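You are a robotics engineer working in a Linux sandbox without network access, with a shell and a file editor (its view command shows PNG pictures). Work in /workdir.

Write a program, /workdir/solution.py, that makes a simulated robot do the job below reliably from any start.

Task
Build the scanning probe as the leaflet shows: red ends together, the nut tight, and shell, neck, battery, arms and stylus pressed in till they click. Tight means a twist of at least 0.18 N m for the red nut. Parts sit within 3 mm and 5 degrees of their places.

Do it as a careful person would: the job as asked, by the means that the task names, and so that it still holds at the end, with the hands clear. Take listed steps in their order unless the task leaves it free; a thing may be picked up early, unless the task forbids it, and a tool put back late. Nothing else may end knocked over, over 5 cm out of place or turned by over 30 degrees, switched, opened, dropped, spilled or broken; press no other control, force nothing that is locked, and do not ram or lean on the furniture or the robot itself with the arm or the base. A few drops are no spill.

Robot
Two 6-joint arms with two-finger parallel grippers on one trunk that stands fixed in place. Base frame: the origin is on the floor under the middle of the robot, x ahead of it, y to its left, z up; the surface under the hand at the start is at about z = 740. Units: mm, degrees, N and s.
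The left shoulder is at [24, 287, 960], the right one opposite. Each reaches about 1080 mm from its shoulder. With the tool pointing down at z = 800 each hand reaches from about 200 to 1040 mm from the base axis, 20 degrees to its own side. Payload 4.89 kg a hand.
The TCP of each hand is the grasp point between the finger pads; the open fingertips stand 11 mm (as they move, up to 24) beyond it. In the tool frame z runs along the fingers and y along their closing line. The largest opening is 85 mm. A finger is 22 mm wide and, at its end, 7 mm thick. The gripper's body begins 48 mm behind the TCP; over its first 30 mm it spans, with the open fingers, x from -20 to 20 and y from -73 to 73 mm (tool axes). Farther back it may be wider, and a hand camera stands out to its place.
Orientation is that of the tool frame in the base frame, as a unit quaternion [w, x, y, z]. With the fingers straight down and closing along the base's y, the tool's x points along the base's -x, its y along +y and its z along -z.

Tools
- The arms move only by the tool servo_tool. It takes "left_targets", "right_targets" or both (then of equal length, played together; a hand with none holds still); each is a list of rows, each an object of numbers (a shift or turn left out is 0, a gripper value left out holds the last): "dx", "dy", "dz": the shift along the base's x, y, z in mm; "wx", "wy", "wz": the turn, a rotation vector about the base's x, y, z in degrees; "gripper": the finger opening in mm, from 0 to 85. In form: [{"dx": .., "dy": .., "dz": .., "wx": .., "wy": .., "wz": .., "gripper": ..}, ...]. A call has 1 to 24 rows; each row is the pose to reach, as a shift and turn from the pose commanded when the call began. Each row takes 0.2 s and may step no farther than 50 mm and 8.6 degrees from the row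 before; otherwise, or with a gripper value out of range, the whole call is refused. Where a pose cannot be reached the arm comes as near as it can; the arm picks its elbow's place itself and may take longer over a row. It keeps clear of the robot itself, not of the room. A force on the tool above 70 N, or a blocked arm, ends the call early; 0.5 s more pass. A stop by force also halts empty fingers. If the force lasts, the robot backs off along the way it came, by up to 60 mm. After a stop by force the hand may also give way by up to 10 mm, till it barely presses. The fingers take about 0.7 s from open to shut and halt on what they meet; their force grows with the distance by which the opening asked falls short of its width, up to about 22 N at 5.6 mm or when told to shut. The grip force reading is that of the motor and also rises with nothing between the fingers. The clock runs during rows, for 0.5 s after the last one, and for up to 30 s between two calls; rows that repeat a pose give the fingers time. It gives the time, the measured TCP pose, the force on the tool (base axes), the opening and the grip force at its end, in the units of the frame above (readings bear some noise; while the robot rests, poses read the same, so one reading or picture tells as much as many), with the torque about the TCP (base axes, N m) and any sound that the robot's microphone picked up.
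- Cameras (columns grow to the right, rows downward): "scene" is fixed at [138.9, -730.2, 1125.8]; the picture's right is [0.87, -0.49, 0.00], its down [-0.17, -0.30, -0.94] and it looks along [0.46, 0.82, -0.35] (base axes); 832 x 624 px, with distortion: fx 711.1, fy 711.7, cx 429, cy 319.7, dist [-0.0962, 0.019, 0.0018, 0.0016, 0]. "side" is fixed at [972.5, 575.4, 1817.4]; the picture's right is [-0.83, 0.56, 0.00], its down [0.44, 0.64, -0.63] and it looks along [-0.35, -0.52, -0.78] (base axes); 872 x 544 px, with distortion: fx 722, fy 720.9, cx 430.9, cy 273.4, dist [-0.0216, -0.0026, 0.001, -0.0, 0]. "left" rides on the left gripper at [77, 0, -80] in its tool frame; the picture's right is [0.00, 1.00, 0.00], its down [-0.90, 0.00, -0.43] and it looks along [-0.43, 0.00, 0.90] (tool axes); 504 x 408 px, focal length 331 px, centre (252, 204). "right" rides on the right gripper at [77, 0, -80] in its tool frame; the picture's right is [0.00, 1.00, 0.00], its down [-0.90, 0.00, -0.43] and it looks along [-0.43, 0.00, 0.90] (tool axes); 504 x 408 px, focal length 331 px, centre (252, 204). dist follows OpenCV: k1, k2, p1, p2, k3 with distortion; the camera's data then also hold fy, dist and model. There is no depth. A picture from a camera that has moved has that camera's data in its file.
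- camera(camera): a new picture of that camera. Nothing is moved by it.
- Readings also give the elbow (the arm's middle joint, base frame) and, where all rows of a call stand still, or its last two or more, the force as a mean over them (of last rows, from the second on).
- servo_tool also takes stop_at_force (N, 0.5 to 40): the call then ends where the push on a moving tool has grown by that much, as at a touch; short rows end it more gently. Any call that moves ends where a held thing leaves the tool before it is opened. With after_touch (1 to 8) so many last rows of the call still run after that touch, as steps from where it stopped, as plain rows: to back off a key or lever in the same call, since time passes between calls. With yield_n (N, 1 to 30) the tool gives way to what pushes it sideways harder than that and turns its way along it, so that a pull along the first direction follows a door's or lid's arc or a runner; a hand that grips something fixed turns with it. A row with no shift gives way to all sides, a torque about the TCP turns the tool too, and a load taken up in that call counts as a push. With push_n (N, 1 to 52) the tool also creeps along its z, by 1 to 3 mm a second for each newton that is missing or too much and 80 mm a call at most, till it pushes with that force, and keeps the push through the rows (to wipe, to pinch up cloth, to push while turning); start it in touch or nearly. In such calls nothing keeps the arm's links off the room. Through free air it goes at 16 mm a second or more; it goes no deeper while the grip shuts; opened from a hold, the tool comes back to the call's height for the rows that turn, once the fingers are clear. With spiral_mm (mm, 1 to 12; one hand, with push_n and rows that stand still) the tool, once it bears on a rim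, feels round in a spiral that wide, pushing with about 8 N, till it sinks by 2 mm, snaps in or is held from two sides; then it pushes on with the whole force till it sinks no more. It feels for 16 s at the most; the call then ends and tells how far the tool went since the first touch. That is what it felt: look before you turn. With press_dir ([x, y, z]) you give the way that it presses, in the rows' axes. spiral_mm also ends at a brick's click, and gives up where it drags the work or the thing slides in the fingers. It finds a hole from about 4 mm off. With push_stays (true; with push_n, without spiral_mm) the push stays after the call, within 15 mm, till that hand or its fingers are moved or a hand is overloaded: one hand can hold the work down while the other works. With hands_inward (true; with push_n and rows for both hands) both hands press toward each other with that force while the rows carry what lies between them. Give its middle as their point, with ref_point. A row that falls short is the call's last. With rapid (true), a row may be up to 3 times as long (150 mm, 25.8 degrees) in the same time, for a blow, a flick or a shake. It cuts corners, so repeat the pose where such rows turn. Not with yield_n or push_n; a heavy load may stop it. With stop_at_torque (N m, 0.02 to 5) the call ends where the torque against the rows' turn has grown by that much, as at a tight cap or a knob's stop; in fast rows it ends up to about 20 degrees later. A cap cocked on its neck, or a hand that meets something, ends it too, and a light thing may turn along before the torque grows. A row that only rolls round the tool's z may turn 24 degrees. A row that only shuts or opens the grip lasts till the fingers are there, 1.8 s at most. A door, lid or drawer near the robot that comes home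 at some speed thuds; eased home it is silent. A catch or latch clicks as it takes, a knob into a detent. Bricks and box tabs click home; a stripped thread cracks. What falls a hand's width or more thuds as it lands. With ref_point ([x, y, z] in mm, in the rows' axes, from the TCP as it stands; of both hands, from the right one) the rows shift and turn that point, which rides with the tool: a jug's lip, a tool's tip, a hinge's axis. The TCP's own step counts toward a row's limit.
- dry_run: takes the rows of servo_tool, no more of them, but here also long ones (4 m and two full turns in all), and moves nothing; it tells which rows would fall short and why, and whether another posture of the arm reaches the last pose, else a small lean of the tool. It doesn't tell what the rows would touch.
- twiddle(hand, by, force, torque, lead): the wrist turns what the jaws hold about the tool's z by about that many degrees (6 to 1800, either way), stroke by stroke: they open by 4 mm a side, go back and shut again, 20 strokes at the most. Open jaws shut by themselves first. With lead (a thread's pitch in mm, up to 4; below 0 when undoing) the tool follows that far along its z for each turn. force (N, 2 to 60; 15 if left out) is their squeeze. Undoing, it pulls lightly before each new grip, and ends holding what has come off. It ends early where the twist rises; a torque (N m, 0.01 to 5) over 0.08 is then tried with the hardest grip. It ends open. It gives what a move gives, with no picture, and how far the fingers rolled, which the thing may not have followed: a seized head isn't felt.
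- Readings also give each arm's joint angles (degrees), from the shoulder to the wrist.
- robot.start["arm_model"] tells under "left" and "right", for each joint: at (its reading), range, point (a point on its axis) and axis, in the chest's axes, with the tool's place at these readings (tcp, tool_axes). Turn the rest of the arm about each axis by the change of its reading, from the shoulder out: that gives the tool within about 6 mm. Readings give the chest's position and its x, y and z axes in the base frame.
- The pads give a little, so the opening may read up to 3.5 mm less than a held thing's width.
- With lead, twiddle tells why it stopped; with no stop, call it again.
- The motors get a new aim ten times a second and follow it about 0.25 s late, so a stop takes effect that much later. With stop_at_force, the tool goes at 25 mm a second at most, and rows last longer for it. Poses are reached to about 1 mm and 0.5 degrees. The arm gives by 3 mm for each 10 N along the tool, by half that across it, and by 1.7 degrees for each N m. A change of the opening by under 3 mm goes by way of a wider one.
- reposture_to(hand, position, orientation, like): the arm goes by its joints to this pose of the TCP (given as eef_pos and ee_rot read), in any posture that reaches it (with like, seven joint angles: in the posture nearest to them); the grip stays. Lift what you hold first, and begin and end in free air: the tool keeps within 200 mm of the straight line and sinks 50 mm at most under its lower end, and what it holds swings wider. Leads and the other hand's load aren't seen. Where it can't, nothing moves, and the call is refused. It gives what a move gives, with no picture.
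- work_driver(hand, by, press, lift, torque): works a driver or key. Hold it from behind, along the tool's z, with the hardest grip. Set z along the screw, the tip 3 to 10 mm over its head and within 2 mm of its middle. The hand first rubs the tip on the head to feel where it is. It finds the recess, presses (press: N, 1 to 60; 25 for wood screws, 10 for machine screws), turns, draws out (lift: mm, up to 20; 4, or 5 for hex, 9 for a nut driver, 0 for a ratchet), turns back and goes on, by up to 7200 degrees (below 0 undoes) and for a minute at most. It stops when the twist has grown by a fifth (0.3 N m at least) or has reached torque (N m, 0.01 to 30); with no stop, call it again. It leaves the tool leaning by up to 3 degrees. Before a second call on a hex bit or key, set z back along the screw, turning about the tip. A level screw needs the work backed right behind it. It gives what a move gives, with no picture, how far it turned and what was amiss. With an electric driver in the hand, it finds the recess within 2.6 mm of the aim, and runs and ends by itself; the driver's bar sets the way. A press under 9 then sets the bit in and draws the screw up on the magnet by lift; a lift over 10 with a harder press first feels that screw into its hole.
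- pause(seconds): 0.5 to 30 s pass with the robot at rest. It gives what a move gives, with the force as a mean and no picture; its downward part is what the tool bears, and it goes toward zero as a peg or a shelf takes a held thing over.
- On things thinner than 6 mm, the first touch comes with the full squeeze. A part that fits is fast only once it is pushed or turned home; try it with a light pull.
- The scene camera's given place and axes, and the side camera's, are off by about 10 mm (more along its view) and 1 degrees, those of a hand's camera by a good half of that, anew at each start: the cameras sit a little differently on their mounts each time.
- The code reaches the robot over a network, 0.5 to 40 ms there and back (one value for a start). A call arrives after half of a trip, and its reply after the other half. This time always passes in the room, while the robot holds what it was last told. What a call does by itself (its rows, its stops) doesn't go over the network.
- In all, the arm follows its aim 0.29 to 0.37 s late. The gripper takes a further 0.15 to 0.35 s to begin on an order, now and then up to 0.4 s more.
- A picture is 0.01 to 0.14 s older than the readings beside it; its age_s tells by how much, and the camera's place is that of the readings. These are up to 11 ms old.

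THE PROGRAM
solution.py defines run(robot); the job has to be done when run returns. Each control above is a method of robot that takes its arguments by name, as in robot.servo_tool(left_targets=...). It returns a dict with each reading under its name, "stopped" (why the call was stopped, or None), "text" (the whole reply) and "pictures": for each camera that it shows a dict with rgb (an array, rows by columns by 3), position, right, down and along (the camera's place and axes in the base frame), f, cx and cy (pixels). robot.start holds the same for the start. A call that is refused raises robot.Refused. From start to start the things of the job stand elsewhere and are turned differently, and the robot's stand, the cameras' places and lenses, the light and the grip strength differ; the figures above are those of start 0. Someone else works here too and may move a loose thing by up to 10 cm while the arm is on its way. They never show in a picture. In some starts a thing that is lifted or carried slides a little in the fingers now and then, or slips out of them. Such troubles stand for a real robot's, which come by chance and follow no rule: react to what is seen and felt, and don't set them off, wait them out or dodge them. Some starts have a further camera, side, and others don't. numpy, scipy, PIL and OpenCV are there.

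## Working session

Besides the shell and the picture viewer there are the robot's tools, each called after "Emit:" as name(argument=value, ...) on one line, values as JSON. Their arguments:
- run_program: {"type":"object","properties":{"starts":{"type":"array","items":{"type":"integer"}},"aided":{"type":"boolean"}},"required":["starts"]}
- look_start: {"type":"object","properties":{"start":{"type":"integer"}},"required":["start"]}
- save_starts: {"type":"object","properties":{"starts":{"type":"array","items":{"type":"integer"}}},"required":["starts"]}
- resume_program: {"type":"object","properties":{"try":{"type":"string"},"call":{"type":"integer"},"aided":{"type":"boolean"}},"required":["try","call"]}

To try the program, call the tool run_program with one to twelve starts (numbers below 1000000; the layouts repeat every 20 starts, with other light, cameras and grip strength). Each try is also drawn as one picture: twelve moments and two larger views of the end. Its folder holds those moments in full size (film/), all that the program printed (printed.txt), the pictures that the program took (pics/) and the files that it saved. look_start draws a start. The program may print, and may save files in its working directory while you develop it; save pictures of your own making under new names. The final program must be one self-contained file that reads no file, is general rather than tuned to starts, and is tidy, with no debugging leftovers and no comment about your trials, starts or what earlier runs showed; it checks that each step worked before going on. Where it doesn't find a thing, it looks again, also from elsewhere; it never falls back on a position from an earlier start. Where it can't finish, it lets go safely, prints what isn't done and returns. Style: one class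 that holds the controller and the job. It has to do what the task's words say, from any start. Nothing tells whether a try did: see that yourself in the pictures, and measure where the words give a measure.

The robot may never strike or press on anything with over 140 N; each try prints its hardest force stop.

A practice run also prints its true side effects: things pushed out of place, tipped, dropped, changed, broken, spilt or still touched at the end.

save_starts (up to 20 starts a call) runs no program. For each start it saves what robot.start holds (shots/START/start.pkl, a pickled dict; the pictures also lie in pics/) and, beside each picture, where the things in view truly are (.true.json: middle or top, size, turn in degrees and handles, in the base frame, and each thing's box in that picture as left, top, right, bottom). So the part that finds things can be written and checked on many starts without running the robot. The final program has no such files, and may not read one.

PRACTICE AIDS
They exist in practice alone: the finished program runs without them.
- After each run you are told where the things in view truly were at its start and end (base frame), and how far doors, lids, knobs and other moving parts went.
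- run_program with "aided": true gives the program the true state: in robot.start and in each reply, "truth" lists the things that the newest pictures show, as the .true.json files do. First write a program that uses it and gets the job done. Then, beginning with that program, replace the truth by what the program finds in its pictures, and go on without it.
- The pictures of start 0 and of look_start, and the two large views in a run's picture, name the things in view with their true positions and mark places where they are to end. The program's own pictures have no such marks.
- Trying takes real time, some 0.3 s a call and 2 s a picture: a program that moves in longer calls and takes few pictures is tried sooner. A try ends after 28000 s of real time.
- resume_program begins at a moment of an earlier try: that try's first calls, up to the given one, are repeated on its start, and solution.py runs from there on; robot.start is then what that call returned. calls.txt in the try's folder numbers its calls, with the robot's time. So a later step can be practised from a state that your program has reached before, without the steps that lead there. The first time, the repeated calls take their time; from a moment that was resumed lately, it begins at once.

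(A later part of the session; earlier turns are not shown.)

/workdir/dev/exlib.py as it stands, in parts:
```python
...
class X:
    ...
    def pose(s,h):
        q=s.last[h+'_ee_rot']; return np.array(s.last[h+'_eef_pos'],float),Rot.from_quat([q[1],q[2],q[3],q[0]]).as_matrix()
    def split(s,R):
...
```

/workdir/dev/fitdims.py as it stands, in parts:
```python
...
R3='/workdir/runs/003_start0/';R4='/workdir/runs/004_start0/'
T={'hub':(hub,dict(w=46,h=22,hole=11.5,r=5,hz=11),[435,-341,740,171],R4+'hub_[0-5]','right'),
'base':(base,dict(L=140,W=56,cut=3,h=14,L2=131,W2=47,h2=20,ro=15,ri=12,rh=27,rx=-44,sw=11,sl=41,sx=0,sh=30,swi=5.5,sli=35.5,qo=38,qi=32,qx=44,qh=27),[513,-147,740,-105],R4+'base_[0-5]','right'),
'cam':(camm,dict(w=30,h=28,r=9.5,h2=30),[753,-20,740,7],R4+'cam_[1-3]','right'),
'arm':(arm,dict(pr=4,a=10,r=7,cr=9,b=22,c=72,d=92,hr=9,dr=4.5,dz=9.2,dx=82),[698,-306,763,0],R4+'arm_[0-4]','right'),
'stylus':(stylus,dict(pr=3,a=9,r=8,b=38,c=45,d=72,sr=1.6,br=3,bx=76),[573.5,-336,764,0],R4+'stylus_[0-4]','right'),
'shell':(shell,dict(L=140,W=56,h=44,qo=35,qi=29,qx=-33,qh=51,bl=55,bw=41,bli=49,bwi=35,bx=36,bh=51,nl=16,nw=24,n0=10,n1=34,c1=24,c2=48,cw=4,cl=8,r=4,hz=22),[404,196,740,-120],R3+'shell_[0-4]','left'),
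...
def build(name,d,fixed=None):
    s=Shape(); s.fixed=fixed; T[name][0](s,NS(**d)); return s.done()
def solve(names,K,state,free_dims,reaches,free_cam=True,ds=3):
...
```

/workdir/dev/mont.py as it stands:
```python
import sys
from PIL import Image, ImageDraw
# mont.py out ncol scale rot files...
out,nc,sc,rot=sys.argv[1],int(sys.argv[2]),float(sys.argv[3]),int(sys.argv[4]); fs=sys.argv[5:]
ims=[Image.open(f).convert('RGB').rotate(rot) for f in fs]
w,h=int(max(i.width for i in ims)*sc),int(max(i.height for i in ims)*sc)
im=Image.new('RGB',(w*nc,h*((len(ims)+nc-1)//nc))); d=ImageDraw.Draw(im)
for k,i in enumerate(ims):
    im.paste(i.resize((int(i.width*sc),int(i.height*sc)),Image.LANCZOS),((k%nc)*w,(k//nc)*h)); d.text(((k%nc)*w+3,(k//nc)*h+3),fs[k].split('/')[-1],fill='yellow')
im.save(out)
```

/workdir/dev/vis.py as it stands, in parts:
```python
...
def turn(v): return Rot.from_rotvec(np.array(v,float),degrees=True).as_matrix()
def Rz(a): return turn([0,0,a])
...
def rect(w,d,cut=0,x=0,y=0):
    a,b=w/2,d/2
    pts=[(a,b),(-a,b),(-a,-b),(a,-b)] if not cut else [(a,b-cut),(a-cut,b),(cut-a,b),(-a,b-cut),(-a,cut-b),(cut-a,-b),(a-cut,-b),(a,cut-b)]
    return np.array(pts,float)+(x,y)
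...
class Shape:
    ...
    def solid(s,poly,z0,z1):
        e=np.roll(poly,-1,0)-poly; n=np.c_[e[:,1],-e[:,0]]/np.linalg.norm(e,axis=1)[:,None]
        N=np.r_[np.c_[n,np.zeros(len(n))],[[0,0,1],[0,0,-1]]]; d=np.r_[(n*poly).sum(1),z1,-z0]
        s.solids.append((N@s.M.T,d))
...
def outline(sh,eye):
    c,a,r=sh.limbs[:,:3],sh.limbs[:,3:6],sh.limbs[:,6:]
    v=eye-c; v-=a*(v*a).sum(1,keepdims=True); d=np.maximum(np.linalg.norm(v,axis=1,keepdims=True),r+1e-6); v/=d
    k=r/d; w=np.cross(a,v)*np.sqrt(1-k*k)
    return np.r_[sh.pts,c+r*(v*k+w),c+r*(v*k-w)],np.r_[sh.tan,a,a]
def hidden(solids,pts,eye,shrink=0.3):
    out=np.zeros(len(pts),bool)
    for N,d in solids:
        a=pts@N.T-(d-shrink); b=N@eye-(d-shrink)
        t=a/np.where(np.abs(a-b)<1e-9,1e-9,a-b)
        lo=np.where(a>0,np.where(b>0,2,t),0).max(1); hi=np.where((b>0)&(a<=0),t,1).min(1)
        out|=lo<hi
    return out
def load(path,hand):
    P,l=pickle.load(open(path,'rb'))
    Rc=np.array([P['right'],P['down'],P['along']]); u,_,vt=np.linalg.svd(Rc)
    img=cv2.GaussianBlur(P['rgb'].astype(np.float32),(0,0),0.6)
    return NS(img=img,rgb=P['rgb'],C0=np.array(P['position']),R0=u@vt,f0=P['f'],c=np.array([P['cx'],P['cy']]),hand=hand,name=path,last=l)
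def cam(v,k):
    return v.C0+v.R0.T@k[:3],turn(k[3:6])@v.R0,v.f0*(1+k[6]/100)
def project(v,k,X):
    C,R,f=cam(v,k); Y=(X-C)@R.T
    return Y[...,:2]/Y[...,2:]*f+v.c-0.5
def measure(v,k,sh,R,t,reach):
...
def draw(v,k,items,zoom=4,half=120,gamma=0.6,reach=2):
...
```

View /tmp/m.png

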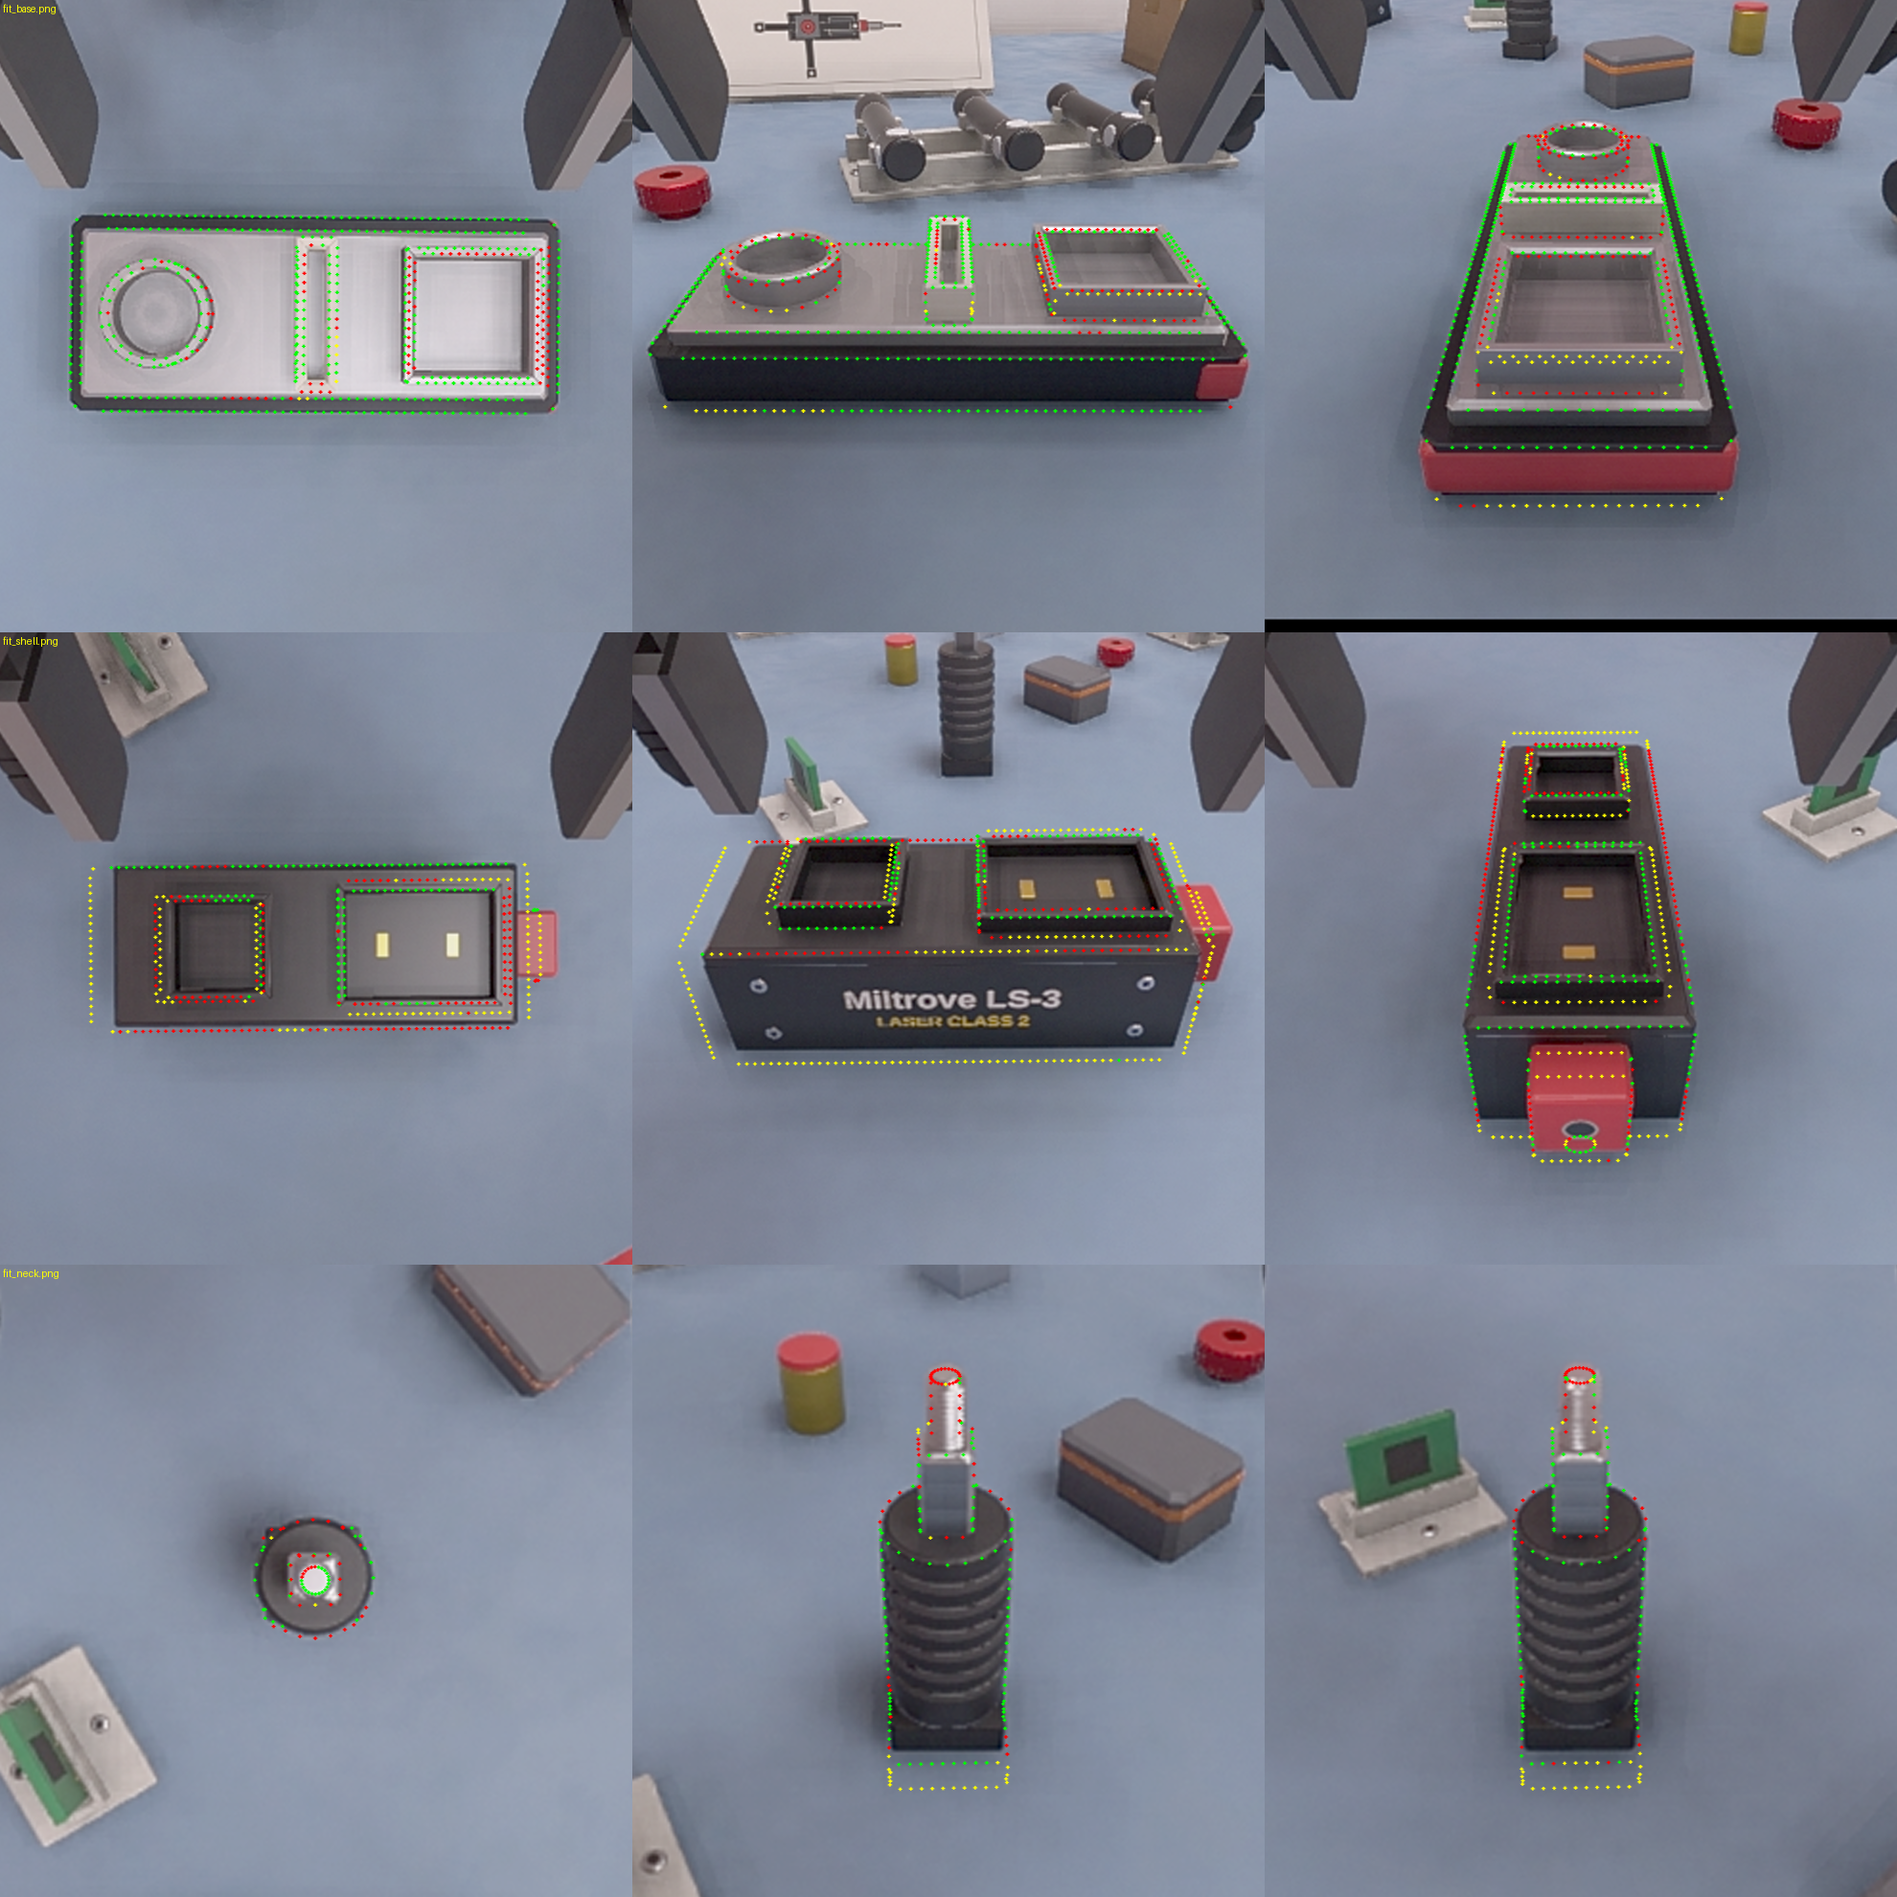

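```bash
cd /workdir; cat >> dev/vis.py <<'E'
def finger_solids(v):
    l=v.last; h=v.hand; q=l[h+'_ee_rot']; R=Rot.from_quat([q[1],q[2],q[3],q[0]]).as_matrix(); p=np.array(l[h+'_eef_pos']); w=l[h+'_width']/2
    s=Shape(); s.M=R
    for sg in (1,-1):
        s.solid(rect(27,13,0,0,sg*(w+4.5)),-60,27-13*(w/42.5)**2); s.solid(rect(30,40,0,0,sg*(w+19)),-80,-5)
    return [(N,d+N@p) for N,d in s.solids]
def world_solids(b): return [(N@b.R.T,d+N@b.R.T@b.t) for N,d in b.sh.solids]
def meas2(v,k,b,bodies,reach):
    q,n,w,ok,u=measure(v,k,b.sh,b.R,b.t,reach)
    C=cam(v,k)[0]; pts,_=outline(b.sh,b.R.T@(C-b.t)); X=pts@b.R.T+b.t
    w=w*((X-C)@v.R0[2]>20)
    if w.sum()>0:
        w=w*~hidden(finger_solids(v)+[s for o in bodies if o is not b for s in world_solids(o)],X,C,-1)
    return pts,q,n,w
def bundle(views,K,bodies,reaches,ksig,occl=()):
    K={h:k.copy() for h,k in K.items()}; hs=list(K)
    for reach in reaches:
        M=[(v,i,*meas2(v,K[v.hand],b,list(bodies)+list(occl),reach)) for v in views for i,b in enumerate(bodies)
           if (b.t-v.C0)@v.R0[2]>30 and np.all(np.abs(project(v,K[v.hand],b.t)-v.c)<v.c+30)]
        for it in range(4):
            n=7*len(hs)+6*len(bodies); H=np.zeros((n,n)); g=np.zeros(n); res=[]
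            for v,i,pts,q,nn,w in M:
                m=w>0
                if not m.any(): continue
                b=bodies[i]; C,R,f=cam(v,K[v.hand]); D=pts[m]@b.R.T; Y=(D+b.t-C)@R.T; u=Y[:,:2]/Y[:,2:]
                r=((u*f+v.c-0.5-q[m])*nn[m]).sum(1); a=(u*nn[m]).sum(1)
                JY=np.c_[nn[m],-a]*f/Y[:,2:]; JX=JY@R
                J=np.c_[-JX@v.R0.T,np.radians(np.cross(Y,JY)),a*v.f0/100,JX,np.radians(np.cross(D,JX))]
                ww=w[m]/(1+(r/max(0.35,reach/4))**2)**(1 if it<2 else 2)
                ww=ww/(1+ww.sum()/150)
                ix=np.r_[7*hs.index(v.hand)+np.arange(7),7*len(hs)+6*i+np.arange(6)]
                H[np.ix_(ix,ix)]+=J.T@(J*ww[:,None]); g[ix]+=J.T@(ww*r); res.append(r[w[m]>0.5])
            x=np.concatenate([K[h] for h in hs]+[np.r_[b.t-b.t0,Rot.from_matrix(b.R@b.R0.T).as_rotvec(degrees=True)] for b in bodies])
            P=1/np.concatenate([ksig]*len(hs)+[b.sig for b in bodies])**2
            dx=-np.linalg.solve(H+np.diag(P),g+P*x)
            for j,h in enumerate(hs): K[h]+=dx[7*j:7*j+7]
            for j,b in enumerate(bodies):
                d=dx[7*len(hs)+6*j:][:6]; b.t=b.t+d[:3]; b.R=turn(d[3:])@b.R
        res=np.concatenate(res); print(reach,'med',np.median(abs(res)).round(3),len(res),K)
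    print('sd',np.sqrt(np.diag(np.linalg.inv(H+np.diag(P))))[:7*len(hs)])
    return K
E
cat > dev/fit2.py <<'E'
from fitdims import *
import fitdims
T['shell'][1].update(h=45,qx=-33,qo=35,qi=29,bx=35,bl=55,bli=49,n0=2,n1=26,hz=14)
T['base'][1].update(h=16,L2=131,W2=47,rx=-44,qx=44)
T['arm'][1].update(a=12,b=23,c=71,d=92)
state={n:(dict(T[n][1]),np.array(T[n][2],float)) for n in T}
def body(n):
    d,p=state[n]; return NS(name=n,sh=build(n,d),R=Rz(p[3]),t=p[:3].copy(),R0=Rz(p[3]),t0=p[:3].copy(),sig=np.array([1,1,0.05 if n not in('arm','stylus') else 1,.01,.01,1]))
views=[load(f,'left') for n in ('shell','board','neck','laser','battery','nut','cam') for f in sorted(glob.glob(R3+n+'_?.pkl'))]+[load(f,'right') for f in sorted(glob.glob(R4+'*.pkl'))]
K={'left':np.zeros(7),'right':np.zeros(7)}
ks=np.array([4,4,4,.6,.6,.6,.001])
B=[body(n) for n in ('hub','cam','laser','nut','board','battery')]
K=bundle(views,K,B,(12,8,5,3,2),ks)
for b in B: print(b.name,b.t,np.degrees(np.arctan2(b.R[1,0],b.R[0,0]))); state[b.name]=(state[b.name][0],np.r_[b.t,np.degrees(np.arctan2(b.R[1,0],b.R[0,0]))])
K2=bundle(views,K,B,(2,2),np.array([4,4,4,.6,.6,.6,2]))
pickle.dump((K,state),open('/workdir/dev/k0.pkl','wb'))
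E
cd dev; time python3 fit2.py
```

```text
12 med 2.131 9382 {'left': array([ 0.62,  0.98, -3.3 ,  0.11, -0.06,  0.12, -0.  ]), 'right': array([-1.08, -1.31, -6.49,  0.  ,  0.64,  0.19,  0.  ])}
8 med 1.078 9711 {'left': array([ 0.96,  2.1 , -6.22, -0.04, -0.05,  0.05,  0.  ]), 'right': array([-1.07, -1.68, -8.92, -0.01,  0.83,  0.2 ,  0.  ])}
5 med 0.724 9744 {'left': array([ 1.11,  3.27, -8.18, -0.24, -0.09, -0.04,  0.  ]), 'right': array([-1.07, -1.76, -9.  ,  0.01,  0.85,  0.18,  0.  ])}
3 med 0.581 9526 {'left': array([ 1.13,  3.77, -8.75, -0.33, -0.1 , -0.09, -0.  ]), 'right': array([-1.11, -1.84, -8.94,  0.02,  0.85,  0.16,  0.  ])}
2 med 0.51 9101 {'left': array([ 1.12,  3.95, -8.97, -0.37, -0.12, -0.11, -0.  ]), 'right': array([-1.14, -1.9 , -8.85,  0.03,  0.84,  0.15, -0.  ])}
sd [0.07 0.06 0.06 0.01 0.02 0.02 0.   0.07 0.06 0.09 0.01 0.02 0.02 0.  ]
hub [ 434.77 -341.34  740.01] 170.7093529900925
cam [752.55 -20.24 739.99] 7.200811764936619
laser [683.35  84.13 740.  ] 3.109843819148261e-05
nut [632.27 -66.13 740.  ] 0.0001669830776736618
board [540.08 201.77 740.01] 89.86602904001685
battery [584.53  15.02 739.99] 10.38946516609636
2 med 0.507 9163 {'left': array([ 1.12,  4.11, -8.58, -0.42, -0.12, -0.12, -0.29]), 'right': array([-1.15, -1.92, -8.78,  0.03,  0.84,  0.14, -0.02])}
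2 med 0.497 9138 {'left': array([ 1.08,  4.19, -8.58, -0.44, -0.13, -0.13, -0.34]), 'right': array([-1.15, -1.92, -8.71,  0.03,  0.84,  0.14, -0.04])}
sd [0.07 0.07 0.2  0.02 0.02 0.02 0.11 0.07 0.08 0.25 0.02 0.02 0.02 0.12]
real	0m16.220s
user	0m15.008s
sys	0m0.644s
```

```bash
cd /workdir/dev; cat > fit3.py <<'E'
from fitdims import *
K,state=pickle.load(open('k0.pkl','rb'))
for n in T:
    T[n][1].update(state[n][0])
import sys,io,contextlib
for n in T:
    h=T[n][4]
    with contextlib.redirect_stdout(io.StringIO()):
        solve([n],K[h],state,False,(5,3),False)
        _,views=solve([n],K[h],state,True,(4,3,2,1.5),False)
    print(n,state[n][1],{a:round(float(b),2) for a,b in state[n][0].items()})
    ims=[draw(v,K[h],[(build(n,state[n][0]),Rz(state[n][1][3]),state[n][1][:3])],2 if n in('base','shell') else 3,160 if n in('base','shell') else 106) for v in views[n][:3]]
    cv2.imwrite(f'/tmp/fit_{n}.png',np.hstack(ims)[...,::-1])
pickle.dump((K,state),open('/workdir/dev/dims.pkl','wb'))
E
time python3 fit3.py; python3 mont.py /tmp/m.png 1 1 0 /tmp/fit_base.png /tmp/fit_shell.png /tmp/fit_neck.png
```

```text
hub [ 435.04 -341.31  740.01  170.83] {'w': 45.85, 'h': 22.02, 'hole': 11.57, 'r': 4.44, 'hz': 10.69}
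base [ 512.38 -147.21  740.61 -105.26] {'L': 139.74, 'W': 55.95, 'cut': 2.89, 'h': 15.33, 'L2': 130.73, 'W2': 47.04, 'h2': 19.52, 'ro': 14.38, 'ri': 11.23, 'rh': 27.79, 'rx': -42.89, 'sw': 10.8, 'sl': 40.91, 'sx': -0.05, 'sh': 29.72, 'swi': 6.61, 'sli': 36.58, 'qo': 36.55, 'qi': 33.06, 'qx': 42.53, 'qh': 27.52}
cam [752.33 -20.19 739.19   7.22] {'w': 29.73, 'h': 28.16, 'r': 9.26, 'h2': 30.22}
arm [ 696.62 -305.52  763.89    0.16] {'pr': 3.96, 'a': 11.64, 'r': 6.71, 'cr': 8.89, 'b': 22.77, 'c': 70.27, 'd': 90.42, 'hr': 8.73, 'dr': 4.6, 'dz': 8.9, 'dx': 81.75}
stylus [ 572.55 -335.42  764.31    0.07] {'pr': 2.96, 'a': 9.19, 'r': 8.04, 'b': 37.61, 'c': 45.02, 'd': 72.01, 'sr': 1.62, 'br': 2.82, 'bx': 75.32}
shell [ 403.55  195.17  741.09 -119.97] {'L': 139.09, 'W': 55.6, 'h': 40.89, 'qo': 33.98, 'qi': 29.46, 'qx': -32.63, 'qh': 50.23, 'bl': 54.62, 'bw': 40.26, 'bli': 50.9, 'bwi': 34.89, 'bx': 34.94, 'bh': 48.63, 'nl': 15.58, 'nw': 24.47, 'n0': 1.77, 'n1': 25.54, 'c1': 24.0, 'c2': 48.0, 'cw': 4.0, 'cl': 8.0, 'r': 3.36, 'hz': 14.31}
battery [584.86  14.77 742.31  10.38] {'L': 47.13, 'W': 33.45, 'cut': 2.94, 'h': 23.46}
laser [683.42  84.09 741.21   2.62] {'r': 10.85, 'h': 24.91, 'r2': 10.55, 'h2': 28.91}
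nut [632.07 -66.24 740.08  -1.14] {'r': 13.33, 'z0': 6.58, 'h': 16.34, 'ri': 4.19}
board [539.52 201.32 744.51  90.07] {'t': 4.09, 'w': 33.22, 'z0': 12.0, 'h': 31.23, 'pw': 39.35, 'pl': 47.47, 'ph': 0.09, 'sw': 10.99, 'sl': 40.93, 'sh': 9.81}
neck [546.53 109.16 742.5   60.49] {'w': 27.65, 'h': 8.82, 'r': 14.23, 'h2': 62.34, 'q': 10.94, 'h3': 82.85, 'tr': 2.87, 'h4': 98.37}
real	0m45.735s
user	1m0.804s
sys	0m0.383s
```

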